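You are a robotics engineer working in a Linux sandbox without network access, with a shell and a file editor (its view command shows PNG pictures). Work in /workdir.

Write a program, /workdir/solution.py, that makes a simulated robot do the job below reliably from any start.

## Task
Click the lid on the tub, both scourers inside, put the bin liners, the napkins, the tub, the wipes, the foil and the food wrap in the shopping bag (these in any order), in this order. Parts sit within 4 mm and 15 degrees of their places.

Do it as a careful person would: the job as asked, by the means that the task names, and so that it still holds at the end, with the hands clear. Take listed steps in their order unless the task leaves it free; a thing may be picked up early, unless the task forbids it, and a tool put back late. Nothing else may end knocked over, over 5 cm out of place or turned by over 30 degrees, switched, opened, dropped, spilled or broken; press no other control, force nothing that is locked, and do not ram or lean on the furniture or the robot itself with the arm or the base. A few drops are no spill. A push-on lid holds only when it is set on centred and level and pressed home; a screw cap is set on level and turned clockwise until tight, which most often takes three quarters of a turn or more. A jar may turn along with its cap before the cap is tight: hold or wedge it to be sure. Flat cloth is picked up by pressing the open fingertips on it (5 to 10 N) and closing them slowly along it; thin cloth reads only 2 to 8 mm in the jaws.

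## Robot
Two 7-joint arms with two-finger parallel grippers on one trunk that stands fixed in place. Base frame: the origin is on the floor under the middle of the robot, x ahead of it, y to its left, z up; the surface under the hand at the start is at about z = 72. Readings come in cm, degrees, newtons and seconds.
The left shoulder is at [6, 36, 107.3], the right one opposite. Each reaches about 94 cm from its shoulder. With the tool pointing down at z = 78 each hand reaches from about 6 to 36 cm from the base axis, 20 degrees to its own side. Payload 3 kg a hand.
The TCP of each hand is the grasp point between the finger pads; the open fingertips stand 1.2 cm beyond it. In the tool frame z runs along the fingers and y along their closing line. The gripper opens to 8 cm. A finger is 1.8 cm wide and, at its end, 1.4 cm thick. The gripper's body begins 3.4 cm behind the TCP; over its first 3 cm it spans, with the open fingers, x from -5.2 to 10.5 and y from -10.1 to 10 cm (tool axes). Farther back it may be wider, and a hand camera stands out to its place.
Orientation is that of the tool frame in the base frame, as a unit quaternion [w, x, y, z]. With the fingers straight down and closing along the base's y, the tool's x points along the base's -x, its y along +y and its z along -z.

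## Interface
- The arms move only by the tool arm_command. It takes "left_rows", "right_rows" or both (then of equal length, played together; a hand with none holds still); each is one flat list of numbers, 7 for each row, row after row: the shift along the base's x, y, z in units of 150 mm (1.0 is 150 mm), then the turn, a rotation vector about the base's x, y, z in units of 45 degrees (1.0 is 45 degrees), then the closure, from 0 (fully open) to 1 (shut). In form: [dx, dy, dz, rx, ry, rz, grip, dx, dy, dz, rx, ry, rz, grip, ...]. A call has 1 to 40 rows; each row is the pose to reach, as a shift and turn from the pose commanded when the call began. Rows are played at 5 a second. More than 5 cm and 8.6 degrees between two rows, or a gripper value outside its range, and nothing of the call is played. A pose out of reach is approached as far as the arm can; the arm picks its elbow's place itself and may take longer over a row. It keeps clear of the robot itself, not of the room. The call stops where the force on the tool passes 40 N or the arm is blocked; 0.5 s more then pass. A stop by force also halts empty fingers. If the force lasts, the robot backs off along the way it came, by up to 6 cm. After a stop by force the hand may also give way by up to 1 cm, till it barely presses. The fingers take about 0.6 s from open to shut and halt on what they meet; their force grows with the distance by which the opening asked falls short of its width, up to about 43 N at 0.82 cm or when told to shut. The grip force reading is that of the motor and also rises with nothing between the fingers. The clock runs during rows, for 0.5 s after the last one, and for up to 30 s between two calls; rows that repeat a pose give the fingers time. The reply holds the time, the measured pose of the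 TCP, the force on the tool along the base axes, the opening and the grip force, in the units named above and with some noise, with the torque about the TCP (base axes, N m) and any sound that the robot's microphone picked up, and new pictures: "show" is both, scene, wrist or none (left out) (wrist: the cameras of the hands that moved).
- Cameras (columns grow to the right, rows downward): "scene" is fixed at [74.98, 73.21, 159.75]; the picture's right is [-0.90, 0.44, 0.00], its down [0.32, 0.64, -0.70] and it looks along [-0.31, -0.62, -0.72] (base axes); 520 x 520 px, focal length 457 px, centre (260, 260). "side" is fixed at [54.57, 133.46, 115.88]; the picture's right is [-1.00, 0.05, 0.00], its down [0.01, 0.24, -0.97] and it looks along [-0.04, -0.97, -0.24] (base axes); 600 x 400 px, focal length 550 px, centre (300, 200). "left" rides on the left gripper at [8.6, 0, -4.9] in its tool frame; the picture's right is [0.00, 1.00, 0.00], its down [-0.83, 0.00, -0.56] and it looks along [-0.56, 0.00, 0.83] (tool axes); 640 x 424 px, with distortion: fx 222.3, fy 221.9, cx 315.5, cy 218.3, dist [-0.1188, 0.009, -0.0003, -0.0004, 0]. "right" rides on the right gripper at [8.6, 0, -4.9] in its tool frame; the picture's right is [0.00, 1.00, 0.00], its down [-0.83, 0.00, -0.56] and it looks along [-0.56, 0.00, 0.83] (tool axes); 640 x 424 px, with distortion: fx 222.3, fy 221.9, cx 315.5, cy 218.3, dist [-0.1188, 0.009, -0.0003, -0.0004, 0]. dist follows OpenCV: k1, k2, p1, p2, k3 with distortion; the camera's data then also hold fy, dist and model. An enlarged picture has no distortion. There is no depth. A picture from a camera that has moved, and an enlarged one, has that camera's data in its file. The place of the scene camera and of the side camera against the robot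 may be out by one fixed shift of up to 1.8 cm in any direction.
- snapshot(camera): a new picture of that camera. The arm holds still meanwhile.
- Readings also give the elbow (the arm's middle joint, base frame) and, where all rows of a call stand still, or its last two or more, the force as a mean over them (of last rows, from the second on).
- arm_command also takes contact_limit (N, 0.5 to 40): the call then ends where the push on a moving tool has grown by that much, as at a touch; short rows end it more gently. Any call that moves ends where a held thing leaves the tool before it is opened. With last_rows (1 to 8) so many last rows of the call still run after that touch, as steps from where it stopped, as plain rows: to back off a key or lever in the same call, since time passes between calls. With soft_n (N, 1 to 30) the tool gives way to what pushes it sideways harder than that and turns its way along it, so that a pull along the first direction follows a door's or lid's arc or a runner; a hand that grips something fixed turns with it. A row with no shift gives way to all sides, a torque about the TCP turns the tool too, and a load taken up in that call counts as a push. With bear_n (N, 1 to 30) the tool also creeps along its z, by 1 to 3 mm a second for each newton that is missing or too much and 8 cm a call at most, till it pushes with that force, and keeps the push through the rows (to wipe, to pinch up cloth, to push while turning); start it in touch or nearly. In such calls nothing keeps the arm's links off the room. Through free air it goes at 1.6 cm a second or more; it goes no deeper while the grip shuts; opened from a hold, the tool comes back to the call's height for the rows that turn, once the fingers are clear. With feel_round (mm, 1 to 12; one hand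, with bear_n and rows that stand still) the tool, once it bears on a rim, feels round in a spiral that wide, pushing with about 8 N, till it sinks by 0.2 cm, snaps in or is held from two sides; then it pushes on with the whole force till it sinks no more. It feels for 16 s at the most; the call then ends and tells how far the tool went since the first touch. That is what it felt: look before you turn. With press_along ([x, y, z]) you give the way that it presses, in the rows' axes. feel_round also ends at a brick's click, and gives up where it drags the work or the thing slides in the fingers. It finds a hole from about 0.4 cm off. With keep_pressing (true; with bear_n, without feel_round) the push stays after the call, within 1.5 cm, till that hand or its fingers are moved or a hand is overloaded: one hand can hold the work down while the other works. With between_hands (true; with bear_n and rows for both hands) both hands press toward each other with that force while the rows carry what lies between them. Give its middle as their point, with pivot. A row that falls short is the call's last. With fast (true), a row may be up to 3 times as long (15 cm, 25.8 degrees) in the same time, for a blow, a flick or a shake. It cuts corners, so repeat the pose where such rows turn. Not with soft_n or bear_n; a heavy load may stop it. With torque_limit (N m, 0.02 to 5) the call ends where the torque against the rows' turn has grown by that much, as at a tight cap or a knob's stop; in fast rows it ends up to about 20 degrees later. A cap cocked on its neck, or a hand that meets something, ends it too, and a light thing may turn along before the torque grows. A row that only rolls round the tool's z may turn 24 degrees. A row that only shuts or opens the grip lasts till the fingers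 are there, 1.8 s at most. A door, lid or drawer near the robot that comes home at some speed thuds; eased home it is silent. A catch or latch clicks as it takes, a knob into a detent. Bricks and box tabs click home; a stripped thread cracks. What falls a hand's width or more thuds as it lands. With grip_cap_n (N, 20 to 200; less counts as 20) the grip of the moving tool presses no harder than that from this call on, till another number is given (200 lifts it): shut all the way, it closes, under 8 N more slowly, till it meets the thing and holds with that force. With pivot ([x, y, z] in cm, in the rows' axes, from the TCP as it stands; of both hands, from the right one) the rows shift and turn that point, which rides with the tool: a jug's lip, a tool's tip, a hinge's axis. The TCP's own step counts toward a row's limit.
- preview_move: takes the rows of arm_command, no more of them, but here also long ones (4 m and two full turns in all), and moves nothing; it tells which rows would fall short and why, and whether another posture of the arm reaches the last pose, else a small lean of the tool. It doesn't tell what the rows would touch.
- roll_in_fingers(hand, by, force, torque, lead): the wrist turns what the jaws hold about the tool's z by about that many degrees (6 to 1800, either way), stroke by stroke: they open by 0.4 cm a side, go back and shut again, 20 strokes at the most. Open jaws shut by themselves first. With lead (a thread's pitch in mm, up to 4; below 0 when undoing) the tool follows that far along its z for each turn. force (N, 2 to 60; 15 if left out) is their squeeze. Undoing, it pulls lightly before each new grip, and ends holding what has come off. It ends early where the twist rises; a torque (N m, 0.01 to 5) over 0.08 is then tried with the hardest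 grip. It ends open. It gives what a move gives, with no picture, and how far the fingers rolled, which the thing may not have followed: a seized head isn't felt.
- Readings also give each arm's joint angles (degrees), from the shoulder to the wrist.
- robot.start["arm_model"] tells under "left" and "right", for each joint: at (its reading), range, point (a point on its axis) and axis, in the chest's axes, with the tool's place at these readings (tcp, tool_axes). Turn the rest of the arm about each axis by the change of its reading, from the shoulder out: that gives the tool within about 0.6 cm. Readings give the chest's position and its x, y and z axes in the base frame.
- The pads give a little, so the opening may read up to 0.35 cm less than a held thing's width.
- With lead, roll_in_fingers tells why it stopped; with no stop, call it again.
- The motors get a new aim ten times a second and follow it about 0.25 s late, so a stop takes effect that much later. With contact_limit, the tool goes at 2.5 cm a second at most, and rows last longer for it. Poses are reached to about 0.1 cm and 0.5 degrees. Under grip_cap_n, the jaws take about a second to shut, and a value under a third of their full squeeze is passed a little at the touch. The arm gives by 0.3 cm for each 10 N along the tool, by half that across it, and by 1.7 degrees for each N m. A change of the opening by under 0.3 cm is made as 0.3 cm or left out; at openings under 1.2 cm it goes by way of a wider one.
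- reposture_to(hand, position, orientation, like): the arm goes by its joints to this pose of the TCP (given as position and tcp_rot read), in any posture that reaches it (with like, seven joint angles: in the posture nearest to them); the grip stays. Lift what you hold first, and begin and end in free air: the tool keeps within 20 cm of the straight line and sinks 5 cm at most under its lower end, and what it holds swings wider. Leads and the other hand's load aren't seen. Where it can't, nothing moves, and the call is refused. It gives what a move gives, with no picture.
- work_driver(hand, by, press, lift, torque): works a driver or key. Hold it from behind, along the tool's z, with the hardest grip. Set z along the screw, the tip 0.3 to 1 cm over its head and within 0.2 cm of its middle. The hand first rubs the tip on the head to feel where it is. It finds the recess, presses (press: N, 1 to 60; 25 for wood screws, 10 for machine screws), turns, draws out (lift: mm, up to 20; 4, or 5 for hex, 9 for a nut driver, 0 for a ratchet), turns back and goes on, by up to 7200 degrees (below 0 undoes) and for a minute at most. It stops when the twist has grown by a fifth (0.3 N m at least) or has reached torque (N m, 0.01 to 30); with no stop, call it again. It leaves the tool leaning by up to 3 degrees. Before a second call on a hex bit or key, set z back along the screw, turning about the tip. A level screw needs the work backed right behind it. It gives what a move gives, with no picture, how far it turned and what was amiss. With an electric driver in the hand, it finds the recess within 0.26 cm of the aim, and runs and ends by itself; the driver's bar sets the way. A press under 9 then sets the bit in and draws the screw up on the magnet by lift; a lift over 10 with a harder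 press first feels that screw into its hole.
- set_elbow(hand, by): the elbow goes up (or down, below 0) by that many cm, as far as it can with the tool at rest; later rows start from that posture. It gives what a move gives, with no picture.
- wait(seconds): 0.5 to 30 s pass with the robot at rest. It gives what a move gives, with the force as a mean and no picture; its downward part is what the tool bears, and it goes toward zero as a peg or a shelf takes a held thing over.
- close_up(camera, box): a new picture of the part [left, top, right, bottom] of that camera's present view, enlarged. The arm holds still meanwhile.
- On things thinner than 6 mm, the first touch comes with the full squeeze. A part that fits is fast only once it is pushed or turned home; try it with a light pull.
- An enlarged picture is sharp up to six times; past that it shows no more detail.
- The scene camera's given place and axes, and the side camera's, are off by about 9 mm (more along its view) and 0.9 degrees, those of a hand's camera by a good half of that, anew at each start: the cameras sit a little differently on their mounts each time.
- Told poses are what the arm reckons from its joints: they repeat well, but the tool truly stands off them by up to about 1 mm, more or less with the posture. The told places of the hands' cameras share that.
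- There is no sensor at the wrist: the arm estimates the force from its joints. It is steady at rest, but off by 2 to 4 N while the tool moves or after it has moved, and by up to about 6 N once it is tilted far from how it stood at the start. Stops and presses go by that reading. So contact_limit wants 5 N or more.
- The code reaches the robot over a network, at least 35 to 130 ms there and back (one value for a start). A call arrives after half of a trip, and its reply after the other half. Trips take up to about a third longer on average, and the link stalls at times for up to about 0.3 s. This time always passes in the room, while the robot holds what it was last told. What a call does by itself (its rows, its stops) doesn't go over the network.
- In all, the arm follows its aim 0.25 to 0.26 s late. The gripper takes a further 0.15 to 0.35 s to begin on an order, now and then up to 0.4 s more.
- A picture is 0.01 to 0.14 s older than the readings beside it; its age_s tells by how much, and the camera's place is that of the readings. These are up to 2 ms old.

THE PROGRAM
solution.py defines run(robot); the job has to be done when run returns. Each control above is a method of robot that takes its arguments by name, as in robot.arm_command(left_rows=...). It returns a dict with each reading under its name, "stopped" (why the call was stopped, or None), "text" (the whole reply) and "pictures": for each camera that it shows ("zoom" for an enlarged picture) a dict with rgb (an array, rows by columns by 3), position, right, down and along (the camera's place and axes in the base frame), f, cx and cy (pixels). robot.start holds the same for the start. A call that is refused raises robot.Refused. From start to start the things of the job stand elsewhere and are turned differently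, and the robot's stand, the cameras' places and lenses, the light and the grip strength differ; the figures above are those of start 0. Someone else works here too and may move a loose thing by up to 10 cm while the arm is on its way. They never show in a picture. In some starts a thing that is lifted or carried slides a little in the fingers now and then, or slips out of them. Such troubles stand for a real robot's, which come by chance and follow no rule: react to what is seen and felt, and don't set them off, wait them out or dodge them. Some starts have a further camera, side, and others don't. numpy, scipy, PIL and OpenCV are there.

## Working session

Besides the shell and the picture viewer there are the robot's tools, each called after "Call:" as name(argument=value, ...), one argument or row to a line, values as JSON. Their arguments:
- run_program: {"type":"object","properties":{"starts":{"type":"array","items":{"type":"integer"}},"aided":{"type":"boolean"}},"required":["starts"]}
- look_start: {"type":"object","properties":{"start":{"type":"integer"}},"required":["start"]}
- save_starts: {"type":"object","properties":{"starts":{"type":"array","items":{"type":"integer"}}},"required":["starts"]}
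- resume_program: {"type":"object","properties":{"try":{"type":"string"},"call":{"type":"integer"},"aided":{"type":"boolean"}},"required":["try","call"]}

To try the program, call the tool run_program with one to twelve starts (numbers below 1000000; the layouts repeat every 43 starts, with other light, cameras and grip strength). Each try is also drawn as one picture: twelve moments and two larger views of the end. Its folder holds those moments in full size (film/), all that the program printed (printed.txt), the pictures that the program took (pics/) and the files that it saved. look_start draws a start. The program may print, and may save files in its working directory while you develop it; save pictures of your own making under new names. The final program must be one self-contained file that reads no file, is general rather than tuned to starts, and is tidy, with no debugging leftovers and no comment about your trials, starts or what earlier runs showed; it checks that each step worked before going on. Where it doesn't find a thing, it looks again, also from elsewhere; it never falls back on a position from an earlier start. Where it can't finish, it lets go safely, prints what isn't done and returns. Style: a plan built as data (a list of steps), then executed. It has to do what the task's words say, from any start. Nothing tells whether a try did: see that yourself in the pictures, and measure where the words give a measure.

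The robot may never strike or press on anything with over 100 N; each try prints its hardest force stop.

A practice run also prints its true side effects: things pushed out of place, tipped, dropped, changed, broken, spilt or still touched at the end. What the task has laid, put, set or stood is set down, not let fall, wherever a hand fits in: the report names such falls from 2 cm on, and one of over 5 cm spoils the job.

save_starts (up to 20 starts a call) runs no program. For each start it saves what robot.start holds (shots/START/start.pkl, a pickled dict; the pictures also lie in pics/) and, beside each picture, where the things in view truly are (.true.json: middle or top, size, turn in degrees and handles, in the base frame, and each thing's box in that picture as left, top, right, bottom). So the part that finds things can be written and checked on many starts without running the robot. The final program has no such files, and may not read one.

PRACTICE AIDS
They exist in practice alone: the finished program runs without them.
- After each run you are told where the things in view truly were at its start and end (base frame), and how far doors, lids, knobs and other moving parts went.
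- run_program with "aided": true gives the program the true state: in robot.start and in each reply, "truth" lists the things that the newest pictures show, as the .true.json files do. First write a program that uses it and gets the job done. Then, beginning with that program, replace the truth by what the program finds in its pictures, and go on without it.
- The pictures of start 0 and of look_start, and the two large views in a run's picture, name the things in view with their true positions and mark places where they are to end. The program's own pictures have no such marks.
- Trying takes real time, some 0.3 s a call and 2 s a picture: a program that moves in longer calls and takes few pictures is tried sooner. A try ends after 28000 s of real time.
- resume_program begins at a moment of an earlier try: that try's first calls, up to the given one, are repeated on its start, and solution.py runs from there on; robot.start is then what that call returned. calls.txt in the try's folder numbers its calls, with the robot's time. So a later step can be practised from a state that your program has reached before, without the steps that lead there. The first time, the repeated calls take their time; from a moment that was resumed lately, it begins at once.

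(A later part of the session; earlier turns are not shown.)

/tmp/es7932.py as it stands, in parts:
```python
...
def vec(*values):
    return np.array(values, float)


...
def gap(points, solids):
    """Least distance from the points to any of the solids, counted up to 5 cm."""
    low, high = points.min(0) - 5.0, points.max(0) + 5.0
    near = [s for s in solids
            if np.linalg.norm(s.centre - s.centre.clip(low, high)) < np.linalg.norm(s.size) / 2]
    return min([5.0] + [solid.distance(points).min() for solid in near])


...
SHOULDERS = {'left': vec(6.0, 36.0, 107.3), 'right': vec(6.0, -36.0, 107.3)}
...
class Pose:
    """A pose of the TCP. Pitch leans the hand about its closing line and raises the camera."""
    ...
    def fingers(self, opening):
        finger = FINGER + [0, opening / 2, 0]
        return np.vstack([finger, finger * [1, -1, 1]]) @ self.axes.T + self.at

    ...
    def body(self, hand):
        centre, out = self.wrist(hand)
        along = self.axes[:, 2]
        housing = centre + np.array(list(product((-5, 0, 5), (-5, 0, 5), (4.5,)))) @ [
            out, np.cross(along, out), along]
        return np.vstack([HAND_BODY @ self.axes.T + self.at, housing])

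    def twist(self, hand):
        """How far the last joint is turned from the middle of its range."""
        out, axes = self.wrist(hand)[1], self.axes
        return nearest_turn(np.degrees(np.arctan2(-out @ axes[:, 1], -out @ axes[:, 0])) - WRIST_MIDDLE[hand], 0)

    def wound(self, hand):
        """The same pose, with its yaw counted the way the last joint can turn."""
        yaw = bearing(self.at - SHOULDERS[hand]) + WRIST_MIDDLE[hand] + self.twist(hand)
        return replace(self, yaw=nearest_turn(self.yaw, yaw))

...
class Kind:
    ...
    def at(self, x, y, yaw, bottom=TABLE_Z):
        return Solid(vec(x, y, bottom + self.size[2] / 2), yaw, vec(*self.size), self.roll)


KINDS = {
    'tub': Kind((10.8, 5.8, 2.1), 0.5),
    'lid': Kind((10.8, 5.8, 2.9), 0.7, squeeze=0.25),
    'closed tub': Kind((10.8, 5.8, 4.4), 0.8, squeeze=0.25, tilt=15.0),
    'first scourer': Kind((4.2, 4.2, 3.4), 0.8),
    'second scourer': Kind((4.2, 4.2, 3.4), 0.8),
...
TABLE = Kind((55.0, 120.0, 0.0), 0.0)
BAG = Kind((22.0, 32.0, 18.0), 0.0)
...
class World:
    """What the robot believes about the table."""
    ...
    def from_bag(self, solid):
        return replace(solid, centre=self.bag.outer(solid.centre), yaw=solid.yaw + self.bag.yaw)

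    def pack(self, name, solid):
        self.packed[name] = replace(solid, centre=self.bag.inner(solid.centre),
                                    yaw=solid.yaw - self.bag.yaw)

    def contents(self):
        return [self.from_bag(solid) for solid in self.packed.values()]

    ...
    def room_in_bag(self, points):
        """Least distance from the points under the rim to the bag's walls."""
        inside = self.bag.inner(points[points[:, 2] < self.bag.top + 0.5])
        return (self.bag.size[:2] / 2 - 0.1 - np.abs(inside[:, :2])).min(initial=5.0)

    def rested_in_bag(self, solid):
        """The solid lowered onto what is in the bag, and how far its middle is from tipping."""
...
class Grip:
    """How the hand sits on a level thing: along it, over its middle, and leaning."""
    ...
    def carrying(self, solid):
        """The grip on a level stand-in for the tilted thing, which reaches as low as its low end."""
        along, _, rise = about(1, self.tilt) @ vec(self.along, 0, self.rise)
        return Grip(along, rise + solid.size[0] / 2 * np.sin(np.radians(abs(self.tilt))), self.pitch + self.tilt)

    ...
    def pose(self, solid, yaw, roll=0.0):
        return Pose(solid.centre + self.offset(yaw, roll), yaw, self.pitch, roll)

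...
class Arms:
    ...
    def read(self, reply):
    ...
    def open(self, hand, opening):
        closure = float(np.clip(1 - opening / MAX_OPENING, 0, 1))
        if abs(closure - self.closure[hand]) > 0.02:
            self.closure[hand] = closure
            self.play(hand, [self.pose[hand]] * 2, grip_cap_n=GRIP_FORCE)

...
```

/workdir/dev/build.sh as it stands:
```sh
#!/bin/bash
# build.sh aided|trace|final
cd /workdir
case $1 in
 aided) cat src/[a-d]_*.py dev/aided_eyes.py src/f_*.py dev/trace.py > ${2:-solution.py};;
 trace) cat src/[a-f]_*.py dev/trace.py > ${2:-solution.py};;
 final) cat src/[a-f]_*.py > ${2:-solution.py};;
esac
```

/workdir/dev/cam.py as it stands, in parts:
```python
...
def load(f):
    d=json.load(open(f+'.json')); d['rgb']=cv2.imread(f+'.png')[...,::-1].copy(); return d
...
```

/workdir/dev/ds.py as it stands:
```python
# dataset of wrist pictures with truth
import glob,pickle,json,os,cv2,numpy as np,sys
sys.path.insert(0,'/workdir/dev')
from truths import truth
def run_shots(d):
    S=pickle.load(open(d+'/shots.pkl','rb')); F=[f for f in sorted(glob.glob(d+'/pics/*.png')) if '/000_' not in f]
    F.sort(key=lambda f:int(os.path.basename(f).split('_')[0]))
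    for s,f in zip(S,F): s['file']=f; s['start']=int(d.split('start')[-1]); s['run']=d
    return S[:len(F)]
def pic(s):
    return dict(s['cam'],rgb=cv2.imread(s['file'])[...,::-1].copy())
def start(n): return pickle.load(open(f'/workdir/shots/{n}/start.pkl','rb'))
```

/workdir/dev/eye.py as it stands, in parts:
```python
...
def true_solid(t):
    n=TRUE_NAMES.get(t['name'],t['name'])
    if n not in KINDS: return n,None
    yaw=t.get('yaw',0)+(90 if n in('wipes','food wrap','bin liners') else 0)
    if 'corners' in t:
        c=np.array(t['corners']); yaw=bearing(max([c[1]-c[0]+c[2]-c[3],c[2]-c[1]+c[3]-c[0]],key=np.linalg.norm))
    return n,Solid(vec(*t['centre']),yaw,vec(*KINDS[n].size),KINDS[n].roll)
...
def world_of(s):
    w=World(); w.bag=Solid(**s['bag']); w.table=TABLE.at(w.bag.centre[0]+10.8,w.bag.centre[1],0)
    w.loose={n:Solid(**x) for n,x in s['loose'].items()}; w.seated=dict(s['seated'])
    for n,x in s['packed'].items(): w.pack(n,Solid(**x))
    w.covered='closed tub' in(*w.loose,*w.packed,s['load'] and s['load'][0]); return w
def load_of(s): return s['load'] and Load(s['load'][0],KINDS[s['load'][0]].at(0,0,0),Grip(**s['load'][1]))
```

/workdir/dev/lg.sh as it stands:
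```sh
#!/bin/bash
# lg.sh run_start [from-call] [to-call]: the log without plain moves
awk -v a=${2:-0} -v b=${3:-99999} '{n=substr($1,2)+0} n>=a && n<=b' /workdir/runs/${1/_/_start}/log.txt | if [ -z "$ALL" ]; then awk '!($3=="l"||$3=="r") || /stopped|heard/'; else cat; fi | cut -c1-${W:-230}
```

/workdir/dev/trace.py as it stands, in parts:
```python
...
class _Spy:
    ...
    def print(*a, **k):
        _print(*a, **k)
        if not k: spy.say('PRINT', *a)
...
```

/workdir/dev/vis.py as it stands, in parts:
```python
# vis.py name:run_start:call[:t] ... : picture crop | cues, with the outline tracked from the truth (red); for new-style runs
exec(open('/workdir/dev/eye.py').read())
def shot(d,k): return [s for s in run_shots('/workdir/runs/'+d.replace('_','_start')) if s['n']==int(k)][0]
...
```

```bash
cd /workdir; export OMP_NUM_THREADS=1; cat > /tmp/p1.py <<'EOF'
exec(open('/workdir/dev/eye.py').read())
class FA:
    working='left'; pose={h:Pose(vec(45,0,98),0.) for h in SHOULDERS}
def world(bx,by,slots):
    w=World(); w.bag=BAG.at(bx,by,0); w.table=TABLE.at(bx+10.8,by,0)
    for n,(x,y,a) in slots.items():
        so,m=w.rested_in_bag(w.from_bag(replace(KINDS[n].at(0,0,0),centre=vec(x,y,0),yaw=a))); w.pack(n,so); last=(n,round(so.bottom-72.3,1),round(m,1))
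        if V: print(last,end=' ')
    return w
base={'food wrap':(.8,-7.3,39),'bin liners':(-2.7,8.0,44),'foil':(0,1.0,42)}
for nap,wip,tub in [((4.1,2.5,0),(4.1,2.5,0),(-3,-4.4,157)),((4.3,2.9,0),(4.3,3.2,0),(-3,-4.4,157)),((4.3,2.9,0),(4.3,3.2,0),(-3.4,-4.6,165)),((4.3,2.9,0),(4.3,3.2,0),(-3.6,-4.8,172)),((4.3,3.2,10),(4.3,3.4,15),(-3.4,-4.6,165))]:
    V=1; w=world(50,0,{**base,'napkins':nap,'wipes':wip}); so,m=w.rested_in_bag(w.from_bag(replace(KINDS['closed tub'].at(0,0,0),centre=vec(*tub[:2],0),yaw=tub[2]))); print('tub',tub,round(so.bottom-72.3,1),round(m,1))
    for flip,t in product((0,180),(15,-15)):
        g=Grip(0,2.2-.8,0,t).carrying(so); e=g.pose(so,so.yaw+flip); out=[]
        for h in SHOULDERS:
            b=e.wound(h).body(h); out.append(f"{h} wall {w.room_in_bag(b):.1f} body {gap(b,w.contents()):.1f} fing {gap(e.fingers(6.5),w.contents()):.1f} tw {e.twist(h):.0f}")
        print('   ',flip,t,*out)
EOF
python3 /tmp/p1.py; dev/lg.sh 042_7 | sed -n "/closed tub'/,/napkins'/p" | cut -c1-330
```

```text
('food wrap', np.float64(0.0), 2.1) ('bin liners', np.float64(0.0), 2.6) ('foil', np.float64(0.0), 2.1) ('napkins', np.float64(4.2), 2.8) ('wipes', np.float64(8.4), 2.6) tub (-3, -4.4, 157) 4.2 2.9
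    0 15 left wall -1.0 body 0.6 fing -0.8 tw -110 right wall -1.0 body 0.6 fing -0.8 tw 66
    0 -15 left wall 0.1 body 0.2 fing -0.9 tw -115 right wall 0.1 body 0.2 fing -0.9 tw 80
    180 15 left wall -0.6 body 0.2 fing -0.9 tw 65 right wall -0.6 body 0.2 fing -0.9 tw -100
    180 -15 left wall -4.2 body 0.6 fing -0.8 tw 70 right wall -4.2 body 0.6 fing -0.8 tw -114
('food wrap', np.float64(0.0), 2.1) ('bin liners', np.float64(0.0), 2.6) ('foil', np.float64(0.0), 2.1) ('napkins', np.float64(4.2), 0.6) ('wipes', np.float64(8.4), 2.3) tub (-3, -4.4, 157) 4.2 2.9
    0 15 left wall -1.0 body 0.2 fing -0.3 tw -110 right wall -1.0 body 0.2 fing -0.3 tw 66
    0 -15 left wall 0.1 body 0.2 fing -0.3 tw -115 right wall 0.1 body 0.2 fing -0.3 tw 80
    180 15 left wall -0.6 body 0.2 fing -0.3 tw 65 right wall -0.6 body 0.2 fing -0.3 tw -100
    180 -15 left wall -4.2 body 0.2 fing -0.3 tw 70 right wall -4.2 body 0.2 fing -0.3 tw -114
('food wrap', np.float64(0.0), 2.1) ('bin liners', np.float64(0.0), 2.6) ('foil', np.float64(0.0), 2.1) ('napkins', np.float64(4.2), 0.6) ('wipes', np.float64(8.4), 2.3) tub (-3.4, -4.6, 165) 4.2 2.9
    0 15 left wall -0.4 body 0.7 fing -0.2 tw -100 right wall -0.4 body 0.7 fing -0.2 tw 74
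    0 -15 left wall 0.2 body 0.2 fing -0.3 tw -107 right wall 0.2 body 0.2 fing -0.3 tw 87
    180 15 left wall -1.2 body 0.2 fing -0.3 tw 73 right wall -1.2 body 0.2 fing -0.3 tw -93
    180 -15 left wall -5.0 body 0.7 fing -0.2 tw 80 right wall -5.0 body 0.7 fing -0.2 tw -106
('food wrap', np.float64(0.0), 2.1) ('bin liners', np.float64(0.0), 2.6) ('foil', np.float64(0.0), 2.1) ('napkins', np.float64(4.2), 0.6) ('wipes', np.float64(8.4), 2.3) tub (-3.6, -4.8, 172) 4.2 2.9
    0 15 left wall -0.6 body 1.3 fing 0.5 tw -92 right wall -0.6 body 1.3 fing 0.5 tw 82
    0 -15 left wall 0.4 body 0.2 fing -0.4 tw -101 right wall 0.4 body 0.2 fing -0.4 tw 94
    180 15 left wall -1.5 body 0.2 fing -0.4 tw 79 right wall -1.5 body 0.2 fing -0.4 tw -86
    180 -15 left wall -5.3 body 1.3 fing 0.5 tw 88 right wall -5.3 body 1.3 fing 0.5 tw -98
('food wrap', np.float64(0.0), 2.1) ('bin liners', np.float64(0.0), 2.6) ('foil', np.float64(0.0), 2.1) ('napkins', np.float64(4.2), 0.8) ('wipes', np.float64(8.4), 2.6) tub (-3.4, -4.6, 165) 4.2 2.9
    0 15 left wall -0.4 body 0.8 fing 0.2 tw -100 right wall -0.4 body 0.8 fing 0.2 tw 74
    0 -15 left wall 0.2 body 0.2 fing -0.8 tw -107 right wall 0.2 body 0.2 fing -0.8 tw 87
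    180 15 left wall -1.2 body 0.2 fing -0.8 tw 73 right wall -1.2 body 0.2 fing -0.8 tw -93
    180 -15 left wall -5.0 body 0.8 fing 0.2 tw 80 right wall -5.0 body 0.8 fing 0.2 tw -106
#228 t=305.2 ===== put_in_bag ['closed tub']
#230 t=305.2 preview left hand would fall short: row 7, 8, 9, 10, 11 (row 7: the arm would meet the other arm; short by 3.4 cm and 18.0 degrees; no clear posture reaches the last pose from here)
#232 t=309.1 transfer 0.4s closed tub left c2.9 [39.8 16.4 75.6] y-46 p0 r0 o8.0 0.0 step[0. 0.]
#235 t=313.6 seen 0.3s   
#237 t=313.6 transfer 0.1s closed tub left c2.0 [39.8 16.4 75.6] y-46 p0 r0 o8.0 0.0 step[0. 0.]
#239 t=316.2 seen 0.4s   
#241 t=316.2 preview left hand would fall short: row 8, 9, 10, 11 (row 8: joint 1 at its end (1 is at the shoulder); short by 3.0 cm and 15.0 degrees; another posture of the arm reaches the last pose)
#243 t=316.2 preview left hand would fall short: row 8, 9, 10, 11 (row 8: joint 1 at its end (1 is at the shoulder); short by 3.0 cm and 15.0 degrees; another posture of the arm reaches the last pose)
#245 t=316.2 preview left hand would fall short: row 10, 11 (row 10: joint 1, 2 at its end (1 is at the shoulder); short by 1.0 cm and 0.0 degrees; another posture of the arm reaches the last pose)
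#246 t=316.2 transfer 0.4s closed tub left c3.7 [39.8 16.4 75.6] y-46 p0 r0 o8.0 0.0 step[-5.7  5.7]
#246 t=316.2 transfer 0.6s closed tub left c3.7 [39.8 16.4 75.6] y-46 p0 r0 o8.0 0.0 step[-5.7  5.7]
#248 t=319.6 seen 0.3s   
#250 t=319.6 transfer 0.1s closed tub left c3.7 [39.8 16.4 75.6] y-46 p0 r0 o8.0 0.0 step[-5.7  5.7]
#258 t=331.3 placement 0.0s closed tub left c2.9 [ 44.5 -13.3  81.4] y-195 p15 r0 o6.5 0.36 step[0.6 1.3]
#261 t=338.6 seen 0.1s wipes (57.3,-49.8,159) d0.31 e0.19  
#262 t=338.6 preview left hand would fall short: row 3, 4 (row 3: joint 1, 2 at its end (1 is at the shoulder); short by 1.1 cm and 0.0 degrees; another posture of the arm reaches the last pose)
#263 t=338.6 preview left hand would fall short: row 1, 2, 3, 4, 5, 6 (row 1: joint 1 at its end (1 is at the shoulder); short by 0.2 cm and 45.0 degrees; another posture of the arm reaches the last pose)
#263 t=338.6 placement 0.0s closed tub None
#264 t=338.6 preview left hand would fall short: row 3, 4 (row 3: joint 1, 2 at its end (1 is at the shoulder); short by 1.3 cm and 0.0 degrees; another posture of the arm reaches the last pose)
#265 t=338.6 preview left hand would fall short: row 1, 2, 3, 4, 5, 6 (row 1: joint 1 at its end (1 is at the shoulder); short by 0.3 cm and 39.0 degrees; another posture of the arm reaches the last pose)
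#266 t=338.6 preview left hand would fall short: row 1, 2, 3, 4, 5, 6 (row 1: joint 1 at its end (1 is at the shoulder); short by 0.3 cm and 49.0 degrees; another posture of the arm reaches the last pose)
#267 t=338.6 preview left hand would fall short: row 1, 2, 3, 4 (row 1: joint 1 at its end (1 is at the shoulder); short by 0.4 cm and 5.0 degrees; another posture of the arm reaches the last pose)
#267 t=338.6 placement 0.1s closed tub None
#267 t=338.6 PRINT Setback: there is no room for the closed tub in the bag
#267 t=338.6 ===== recover []
#267 t=338.6 free_spots 6.6s closed tub ('left', 'right') 80
#268 t=338.6 placement 0.4s closed tub left c1.5 [68.1  9.6 76.9] y-180 p15 r0 o8.0 0.36 step[0. 0.]
#270 t=348.9 seen 0.4s napkins (72.6,-26.2,105) d0.40 e0.25  
#271 t=348.9 placement 0.5s closed tub left c1.4 [68.1  9.6 76.9] y-180 p15 r0 o8.0 0.36 step[0. 0.]
#273 t=351.7 seen 0.0s   
#274 t=351.7 placement 0.5s closed tub left c1.3 [68.1  9.6 76.9] y-180 p15 r0 o8.0 0.36 step[0. 0.]
#281 t=360.9 seen 0.1s closed t (68.7,9.6,-1) d0.17 e0.09  
#283 t=362.8 seen 0.4s napkins (72.5,-26.4,105) d0.40 e0.16  
#283 t=362.8 ===== put_in_bag ['closed tub']
#285 t=362.8 preview left hand would fall short: row 6, 7, 8, 9 (row 6: joint 1 at its end (1 is at the shoulder); short by 10.5 cm and 7.0 degrees; another posture of the arm reaches the last pose)
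#287 t=362.8 preview left hand would fall short: row 10, 11, 12, 13 (row 10: joint 1 at its end (1 is at the shoulder); short by 4.6 cm and 29.0 degrees; another posture of the arm reaches the last pose)
#289 t=362.8 preview left hand would fall short: row 8, 9 (row 8: joint 1, 2 at its end (1 is at the shoulder); short by 1.0 cm and 0.0 degrees; another posture of the arm reaches the last pose)
#290 t=362.8 preview left hand would fall short: row 7, 8, 9, 10, 11 (row 7: joint 1 at its end (1 is at the shoulder); short by 3.6 cm and 16.0 degrees; another posture of the arm reaches the last pose)
#292 t=362.8 preview left hand would fall short: row 12, 13 (row 12: joint 1, 2 at its end (1 is at the shoulder); short by 1.0 cm and 0.0 degrees; another posture of the arm reaches the last pose)
#293 t=362.8 preview left hand would fall short: row 8, 9, 10, 11 (row 8: joint 1 at its end (1 is at the shoulder); short by 10.8 cm and 10.0 degrees; another posture of the arm reaches the last pose)
#294 t=362.8 preview right hand would fall short: row 1, 2, 3, 4 (row 1: the arm would meet the other arm; short by 17.8 cm and 4.0 degrees; no clear posture reaches the last pose from here; it does with the tool turned by [30.0, 
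#298 t=371.3 transfer 0.5s closed tub right c4.9 [68.7  9.6 75.6] y-1 p0 r0 o8.0 0.0 step[0. 0.]
#301 t=377.2 seen 1.2s napkins (72.4,-26.2,105) d0.40 e0.20  
#303 t=377.2 transfer 0.1s closed tub right c4.3 [68.6  9.6 75.6] y-1 p0 r0 o8.0 0.0 step[0. 0.]
#305 t=380.5 seen 0.9s closed t (68.6,9.6,-0) d0.16 e0.15  
#307 t=380.5 transfer 0.1s closed tub right c4.2 [68.6  9.6 75.6] y-0 p0 r0 o8.0 0.0 step[0. 0.]
#315 t=391.8 placement 0.0s closed tub right c1.7 [ 44.4 -12.7  81.4] y158 p-15 r0 o6.5 -0.36 step[0.4 0.5]
#319 t=399.9 seen 0.1s @food wr (48.0,-16.0,40) d0.24 e0.12  
#320 t=399.9 placement 0.0s closed tub right c1.3 [ 44.4 -12.7  81.4] y158 p-15 r0 o6.5 -0.36 step[0.4 0.5]
#328 t=410.3 seen 0.1s @bin lin (45.0,-1.9,46) d0.23 e0.72; @closed  (44.0,-12.6,159) d0.21 e0.65  
#328 t=410.3 ===== put_in_bag ['napkins']
```

```bash
cd /workdir; export OMP_NUM_THREADS=1; cat > /tmp/l1.py <<'EOF'
import pickle,sys,numpy as np
for d in sys.argv[1:]:
    print('==',d)
    for s in pickle.load(open('/workdir/runs/'+d.replace('_','_start')+'/shots.pkl','rb')):
        if not s['step'].startswith(('set_lid','click','recover')) or not s.get('covered'): continue
        T={t['name']:t for t in s['truth']}
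        if 'tub' not in T or 'tub lid' not in T: continue
        a,b=T['tub'],T['tub lid']; B=s['loose'].get('closed tub'); y=np.radians(a['yaw']+(180 if B and np.cos(np.radians(a['yaw']-B['yaw']))<0 else 0)); R=np.array([[np.cos(y),np.sin(y),0],[-np.sin(y),np.cos(y),0],[0,0,1]])
        sc=[(R@(np.array(t['centre'])-a['centre'])).round(1) for t in s['truth'] if 'scourer' in t['name']]
        print(s['n'],s['step'][:5],'tub',a['centre'],a['yaw'],'lid rel',(R@(np.array(b['centre'])-a['centre'])).round(2),'dyaw',(b['yaw']-a['yaw']+90)%180-90,{k:v for k,v in b.items() if k in('tilt','tipped','lean')},*sc)
EOF
python3 /tmp/l1.py 042_9 042_14 042_12 042_17; ALL=1 dev/lg.sh 042_9 | sed -n '/===== set_lid/,/Setback/p' | cut -c1-170 | head -90
```

```text
== 042_9
102 set_l tub [59.1, 35.2, 73.0] 85.0 lid rel [0.3  0.03 2.5 ] dyaw -13.0 {'tilt': 0} [ 2.4 -0.1  1.1] [-2.4  0.1  1.1]
105 click tub [59.1, 35.2, 73.0] 85.0 lid rel [0.3  0.03 2.5 ] dyaw -13.0 {'tilt': 0} [ 2.4 -0.1  1.1] [-2.4  0.1  1.1]
128 click tub [59.3, 35.2, 73.0] 84.0 lid rel [-0.62  0.14  2.5 ] dyaw -11.0 {'tilt': 0} [ 2.3 -0.2  1.1] [-2.4  0.   1.1]
151 click tub [59.3, 35.3, 73.0] 84.0 lid rel [0.18 0.22 2.5 ] dyaw -10.0 {'tilt': 0} [ 2.3 -0.1  1.1] [-2.4  0.1  1.1]
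173 recov tub [59.4, 35.2, 73.0] 84.0 lid rel [-0.63  0.24  2.5 ] dyaw -10.0 {'tilt': 0} [ 2.3 -0.1  1.1] [-2.3  0.1  1.1]
176 click tub [59.4, 35.2, 73.0] 84.0 lid rel [-0.63  0.24  2.5 ] dyaw -10.0 {'tilt': 0} [ 2.3 -0.1  1.1] [-2.3  0.1  1.1]
179 click tub [59.4, 35.2, 73.0] 84.0 lid rel [-0.63  0.24  2.5 ] dyaw -10.0 {'tilt': 0} [ 2.3 -0.1  1.1] [-2.3  0.1  1.1]
202 click tub [59.4, 34.3, 73.0] 83.0 lid rel [-0.63  0.22  2.5 ] dyaw -9.0 {'tilt': 0} [ 2.3 -0.   1.1] [-2.3  0.1  1.1]
225 click tub [59.5, 34.7, 73.0] 81.0 lid rel [-0.24  0.27  2.5 ] dyaw -8.0 {'tilt': 0} [ 2.3 -0.   1.1] [-2.4  0.1  1.1]
247 recov tub [59.7, 34.2, 73.0] 80.0 lid rel [-0.74  0.17  2.5 ] dyaw -6.0 {'tilt': 0} [2.3 0.1 1.1] [-2.5  0.2  1.1]
250 click tub [59.7, 34.2, 73.0] 80.0 lid rel [-0.74  0.17  2.5 ] dyaw -6.0 {'tilt': 0} [2.3 0.1 1.1] [-2.5  0.2  1.1]
253 click tub [59.7, 34.2, 73.0] 80.0 lid rel [-0.74  0.17  2.5 ] dyaw -6.0 {'tilt': 0} [2.3 0.1 1.1] [-2.5  0.2  1.1]
276 click tub [59.6, 33.3, 73.0] 79.0 lid rel [-0.71 -0.04  2.5 ] dyaw -4.0 {'tilt': 0} [2.3 0.  1.1] [-2.5  0.1  1.1]
299 click tub [59.6, 33.3, 73.0] 80.0 lid rel [0.18 0.13 2.5 ] dyaw -4.0 {'tilt': 0} [2.4 0.  1.1] [-2.5  0.1  1.1]
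321 recov tub [59.4, 33.2, 73.0] 80.0 lid rel [-0.63  0.09  2.5 ] dyaw -4.0 {'tilt': 0} [ 2.5 -0.1  1.1] [-2.4  0.1  1.1]
324 click tub [59.4, 33.2, 73.0] 80.0 lid rel [-0.63  0.09  2.5 ] dyaw -4.0 {'tilt': 0} [ 2.5 -0.1  1.1] [-2.4  0.1  1.1]
327 click tub [59.4, 33.2, 73.0] 80.0 lid rel [-0.63  0.09  2.5 ] dyaw -4.0 {'tilt': 0} [ 2.5 -0.1  1.1] [-2.4  0.1  1.1]
350 click tub [59.4, 32.4, 73.0] 79.0 lid rel [-0.73  0.06  2.5 ] dyaw -2.0 {'tilt': 0} [ 2.4 -0.1  1.1] [-2.4  0.1  1.1]
373 click tub [59.3, 32.4, 73.0] 79.0 lid rel [-0.06 -0.22  2.3 ] dyaw -1.0 {'tilt': 5} [ 2.4 -0.1  1.1] [-2.3 -0.   1.1]
394 click tub [59.1, 31.6, 73.0] 79.0 lid rel [0.  0.  1.9] dyaw 0.0 {'tilt': 0} [ 2.5 -0.1  1.1] [-2.4 -0.1  1.1]
== 042_14
177 set_l tub [77.1, 13.9, 73.0] 60.0 lid rel [0.45 0.03 2.2 ] dyaw 0.0 {'tilt': 4} [-2.5  0.2  1.1] [2.4 0.1 1.1]
180 click tub [77.1, 13.9, 73.0] 60.0 lid rel [0.45 0.03 2.2 ] dyaw 0.0 {'tilt': 4} [-2.5  0.2  1.1] [2.4 0.1 1.1]
199 click tub [76.7, 13.5, 73.0] 61.0 lid rel [0.  0.  1.9] dyaw 0.0 {'tilt': 0} [-2.5 -0.   1.1] [2.5 0.  1.1]
== 042_12
111 set_l tub [63.2, 22.9, 73.0] -121.0 lid rel [0.34 0.21 2.5 ] dyaw 0.0 {'tilt': 8} [2.4 0.1 1.1] [-2.3 -0.   1.1]
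114 click tub [63.2, 22.9, 73.0] -121.0 lid rel [0.34 0.21 2.5 ] dyaw 0.0 {'tilt': 8} [2.4 0.1 1.1] [-2.3 -0.   1.1]
133 click tub [63.1, 22.4, 73.0] -121.0 lid rel [0.  0.  1.9] dyaw 0.0 {'tilt': 0} [2.3 0.1 1.1] [-2.5  0.   1.1]
== 042_17
125 set_l tub [46.4, -9.3, 73.0] -59.0 lid rel [0.29 0.29 2.5 ] dyaw 0.0 {'tilt': 8} [-2.4  0.1  1.1] [ 2.6 -0.   1.1]
128 click tub [46.4, -9.3, 73.0] -59.0 lid rel [0.29 0.29 2.5 ] dyaw 0.0 {'tilt': 8} [-2.4  0.1  1.1] [ 2.6 -0.   1.1]
147 click tub [46.7, -9.8, 73.0] -60.0 lid rel [0.  0.  1.9] dyaw 1.0 {'tilt': 0} [-2.4  0.   1.1] [ 2.6 -0.1  1.1]
#68 t=90.0 ===== set_lid_on []
#70 t=90.0 transfer 0.4s lid left c7.0 [79.3 24.3 74.5] y-13 p0 r0 o8.0 0.0 step[0. 8.]
#71 t=93.3 l 6 [58.91, 32.54, 98.05] F [-0.4, 0.0, -0.3] w 6.81 ff 0.0 
#72 t=96.5 l 13 [79.26, 32.38, 97.87] F [-1.9, 0.2, -1.5] w 6.81 ff 0.0 
#73 t=97.9 l 2 [79.28, 32.35, 97.91] F [-2.4, 0.5, -0.9] w 7.99 ff 0.1 
#74 t=97.9 seen 0.9s napkins (89.0,-14.1,85) d0.51 e0.38 {'first scourer': 1, 'second scourer': -1} 
#76 t=97.9 transfer 0.1s lid left c7.1 [79.3 24.3 74.5] y-13 p0 r0 o8.0 0.0 step[0. 8.]
#77 t=101.0 l 6 [79.25, 32.33, 81.71] F [0.3, 1.0, 2.6] w 7.99 ff 0.1 
#78 t=101.0 seen 1.4s  {'first scourer': 1, 'second scourer': -1} 
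#80 t=101.0 transfer 0.1s lid left c7.0 [79.3 24.3 74.5] y-13 p0 r0 o8.0 0.0 step[0. 8.]
#81 t=103.6 l 1 [79.23, 32.31, 81.71] F [1.0, 1.1, 2.6] w 7.99 ff 0.1 
#82 t=105.2 l 5 [79.24, 24.22, 78.07] F [0.5, 1.3, 0.9] w 7.99 ff 0.0 
#83 t=108.2 l 12 [79.28, 24.2, 74.51] F [1.0, -0.4, 0.6] w 7.99 ff 0.1 {'contact_limit': 8}
#84 t=109.8 l 2 [79.31, 24.21, 74.53] F [1.5, -0.3, 0.0] w 6.47 ff 7.6 
#85 t=111.2 l 2 [79.31, 24.21, 74.53] F [1.5, -0.3, 0.0] w 6.1 ff 17.7 
#86 t=112.4 l 3 [79.21, 24.26, 78.09] F [1.1, 0.6, -1.8] w 6.1 ff 16.9 
#87 t=114.2 l 6 [79.25, 32.29, 81.69] F [0.9, -0.4, 0.4] w 6.1 ff 17.2 
#88 t=114.2 placement 0.0s lid left c0.2 [59.1 35.4 76.6] y-95 p0 r0 o8.0 0.0 step[0. 0.]
#89 t=116.1 l 6 [79.31, 32.32, 98.0] F [0.8, 0.4, 1.2] w 6.1 ff 17.4 
#90 t=119.3 l 13 [59.06, 35.44, 98.01] F [0.6, -1.0, -0.3] w 6.1 ff 16.8 
#91 t=119.3 seen 0.7s  {'first scourer': 1, 'second scourer': -1} 
#92 t=119.3 placement 0.0s lid left c0.1 [59.1 35.4 76.6] y-95 p0 r0 o8.0 0.0 step[0. 0.]
#93 t=122.0 l 6 [59.2, 35.33, 83.83] F [0.0, 0.5, 1.6] w 6.1 ff 16.7 
#94 t=122.0 seen 1.1s  {'first scourer': 1, 'second scourer': -1} 
#95 t=122.0 placement 0.0s lid left c0.0 [59.1 35.4 76.6] y-95 p0 r0 o8.0 0.0 step[0. 0.]
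#96 t=124.1 l 1 [59.09, 35.4, 83.82] F [-1.0, 0.5, 0.2] w 6.1 ff 17.3 
#97 t=126.0 l 6 [59.13, 35.41, 78.0] F [-1.1, 1.6, -0.7] w 6.36 ff 23.1 
#98 t=128.1 l 7 [59.13, 35.39, 76.75] F [0.1, 0.8, 0.8] w 6.33 ff 21.2 {'contact_limit': 8}
#99 t=129.5 l 2 [59.14, 35.4, 76.75] F [0.5, 0.7, 0.3] w 7.99 ff 0.1 
#100 t=130.9 l 4 [59.14, 35.44, 80.21] F [0.2, 0.7, -3.0] w 7.99 ff 0.1 
#101 t=132.1 l 3 [59.11, 35.42, 83.75] F [-0.9, -0.5, -0.4] w 7.99 ff 0.1 
#102 t=132.1 seen 1.1s closed t (59.1,35.3,85) d0.17 e0.08  
#102 t=132.1 ===== click_lid []
#104 t=134.5 l 2 [59.1, 35.17, 81.32] F [0.9, 1.2, 0.1] w 7.99 ff 0.2 
#105 t=134.5 seen 1.2s closed t (59.1,35.3,85) d0.16 e0.10  
#107 t=136.6 l 1 [59.07, 35.36, 81.34] F [1.4, 2.3, 0.1] w 7.99 ff 0.1 
#108 t=137.9 l 3 [59.05, 35.26, 77.63] F [0.7, -0.3, -1.3] w 7.99 ff 0.1 
#109 t=140.9 l 12 [59.11, 35.36, 74.15] F [0.7, 1.0, 0.3] w 7.99 ff 0.0 {'contact_limit': 8}
#110 t=142.5 l 2 [59.11, 35.34, 74.16] F [0.7, 1.0, 0.2] w 6.36 ff 1.5 
#111 t=143.7 l 2 [59.11, 35.33, 74.16] F [0.9, 0.9, 0.3] w 6.29 ff 17.6 
#112 t=145.4 l 2 [59.11, 35.34, 74.16] F [0.8, 0.9, 0.3] w 6.47 ff 0.1 
#113 t=146.6 l 3 [59.1, 35.29, 75.71] F [0.4, 2.7, -2.5] w 6.36 ff 4.6 
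#114 t=147.8 l 2 [59.1, 35.31, 75.72] F [0.3, 2.5, -2.2] w 6.29 ff 17.9 
#115 t=149.3 l 5 [59.02, 34.37, 75.72] F [-0.6, 3.0, -0.6] w 6.29 ff 17.8 
#116 t=150.8 l 2 [59.01, 34.38, 75.71] F [-0.7, 3.0, -0.5] w 6.59 ff 0.1 
#117 t=152.2 l 4 [58.97, 34.41, 79.09] F [0.6, 1.5, -2.4] w 6.59 ff 0.1 
#118 t=154.2 l 2 [58.97, 34.41, 79.09] F [0.6, 1.5, -2.3] w 3.0 ff 0.1 
#119 t=155.4 l 3 [58.99, 34.39, 78.27] F [0.4, 0.7, 2.2] w 3.0 ff 0.0 
#120 t=158.2 l 20 [59.02, 34.43, 78.26] F [0.9, 0.6, 2.8] w 3.0 ff 0.3 {'contact_limit': 24} stopped in row 11 (left hand): the force on the tool changed by as much as wa
#121 t=159.0 l 1 [58.87, 34.4, 78.36] F [1.4, -0.5, 0.0] w 3.0 ff 0.0 
#122 t=162.9 l 20 [59.19, 34.36, 78.23] F [-0.3, -1.4, 4.7] w 3.0 ff 0.0 {'contact_limit': 36} stopped in row 16 (left hand): the force on the tool changed by as much as 
#123 t=164.0 l 2 [59.03, 34.42, 78.39] F [0.9, -1.1, 1.8] w 3.0 ff 0.1 
#124 t=165.2 l 3 [59.09, 35.32, 81.33] F [-1.3, 0.8, -1.8] w 3.0 ff 0.0 
#125 t=166.8 l 2 [59.09, 35.31, 81.32] F [-1.3, 0.8, -1.7] w 7.99 ff 0.1 
#127 t=167.7 l 1 [58.99, 34.38, 81.31] F [0.9, 2.9, -0.8] w 7.99 ff 0.1 
#128 t=167.7 seen 1.1s closed t (59.4,35.3,84) d0.15 e0.15  
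#130 t=169.8 l 1 [59.33, 35.29, 81.33] F [0.1, 0.7, -0.4] w 7.99 ff 0.0 
#131 t=171.0 l 3 [59.32, 35.39, 77.66] F [0.2, -0.3, 1.1] w 7.99 ff 0.1 
#132 t=174.1 l 12 [59.41, 35.33, 74.12] F [-1.2, 1.0, 0.6] w 7.99 ff 0.1 {'contact_limit': 8}
#133 t=175.7 l 2 [59.4, 35.36, 74.12] F [-1.0, 0.7, 0.4] w 6.29 ff 0.0 
#134 t=176.8 l 2 [59.4, 35.36, 74.12] F [-1.0, 0.7, 0.4] w 6.14 ff 18.4 
#135 t=178.5 l 2 [59.4, 35.36, 74.12] F [-1.0, 0.6, 0.5] w 6.25 ff 0.3 
#136 t=179.7 l 3 [59.37, 35.3, 75.72] F [0.1, 2.4, -0.2] w 6.25 ff 0.1 
#137 t=181.1 l 2 [59.38, 35.31, 75.7] F [0.3, 2.6, -0.3] w 6.18 ff 18.8 
#138 t=182.7 l 5 [59.41, 36.28, 75.76] F [0.3, 0.2, -1.2] w 6.18 ff 18.6 
#139 t=184.1 l 2 [59.41, 36.28, 75.76] F [0.3, 0.2, -1.1] w 6.59 ff 0.0 
#140 t=185.5 l 4 [59.42, 36.2, 79.04] F [1.0, 0.0, -0.1] w 6.59 ff 0.0 
#141 t=187.5 l 2 [59.42, 36.2, 79.04] F [1.0, 0.0, -0.2] w 2.96 ff 0.1 
#142 t=188.7 l 3 [59.45, 36.27, 78.26] F [-1.3, 2.5, 1.0] w 2.96 ff 0.1 
#143 t=191.6 l 20 [59.58, 36.22, 78.24] F [1.7, 1.7, 1.2] w 2.96 ff 0.1 {'contact_limit': 24} stopped in row 11 (left hand): the force on the tool changed by as much as w
#144 t=192.6 l 2 [59.36, 36.22, 78.44] F [2.5, 1.4, -0.3] w 2.96 ff 0.1 
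#145 t=196.5 l 21 [59.58, 36.22, 78.27] F [0.7, 1.2, 4.9] w 2.96 ff 0.0 {'contact_limit': 36} stopped in row 17 (left hand): the force on the tool changed by as much as w
#146 t=197.5 l 2 [59.27, 36.21, 78.36] F [2.6, 0.6, -0.2] w 2.96 ff 0.1 
#147 t=198.7 l 3 [59.31, 35.37, 81.27] F [1.4, 2.3, -0.5] w 2.96 ff 0.0 
#148 t=200.2 l 2 [59.32, 35.36, 81.29] F [1.5, 2.5, -0.8] w 7.99 ff 0.0 
#150 t=201.2 l 1 [59.49, 36.18, 81.34] F [0.8, 0.8, 0.5] w 7.99 ff 0.1 
#151 t=201.2 seen 1.1s closed t (59.3,35.4,84) d0.17 e0.11  
#153 t=203.3 l 1 [59.25, 35.47, 81.3] F [0.6, 1.0, -0.2] w 7.99 ff 0.1 
#154 t=204.5 l 3 [59.34, 35.39, 77.67] F [-0.6, 1.9, -0.7] w 7.99 ff 0.0 
#155 t=207.5 l 12 [59.27, 35.41, 74.11] F [0.3, 0.4, 0.1] w 7.99 ff 0.1 {'contact_limit': 8}
#156 t=208.9 l 2 [59.27, 35.41, 74.11] F [-0.2, 0.3, 0.0] w 6.4 ff 0.2 
#157 t=210.1 l 2 [59.27, 35.41, 74.11] F [-0.1, 0.3, 0.0] w 6.07 ff 18.8 
#158 t=211.6 l 2 [59.27, 35.41, 74.11] F [-0.2, 0.3, 0.0] w 6.29 ff 0.1 
#159 t=212.8 l 3 [59.29, 35.43, 75.68] F [-0.5, 1.3, -0.7] w 6.29 ff 0.0 
#160 t=214.0 l 2 [59.28, 35.46, 75.69] F [-0.5, 1.1, 0.2] w 6.14 ff 19.2 
#161 t=215.6 l 5 [59.14, 34.46, 75.8] F [1.3, 0.8, -1.2] w 6.1 ff 18.9 
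#162 t=217.0 l 2 [59.14, 34.46, 75.81] F [1.3, 0.8, -1.2] w 6.62 ff 0.2 
#163 t=218.4 l 4 [59.18, 34.53, 79.09] F [0.8, -0.6, -0.5] w 6.62 ff 0.0 
#164 t=220.4 l 2 [59.17, 34.53, 79.07] F [1.0, -0.6, -0.4] w 2.96 ff 0.1 
#165 t=221.7 l 3 [59.26, 34.5, 78.25] F [0.4, 0.1, 4.1] w 2.96 ff 0.2 
```

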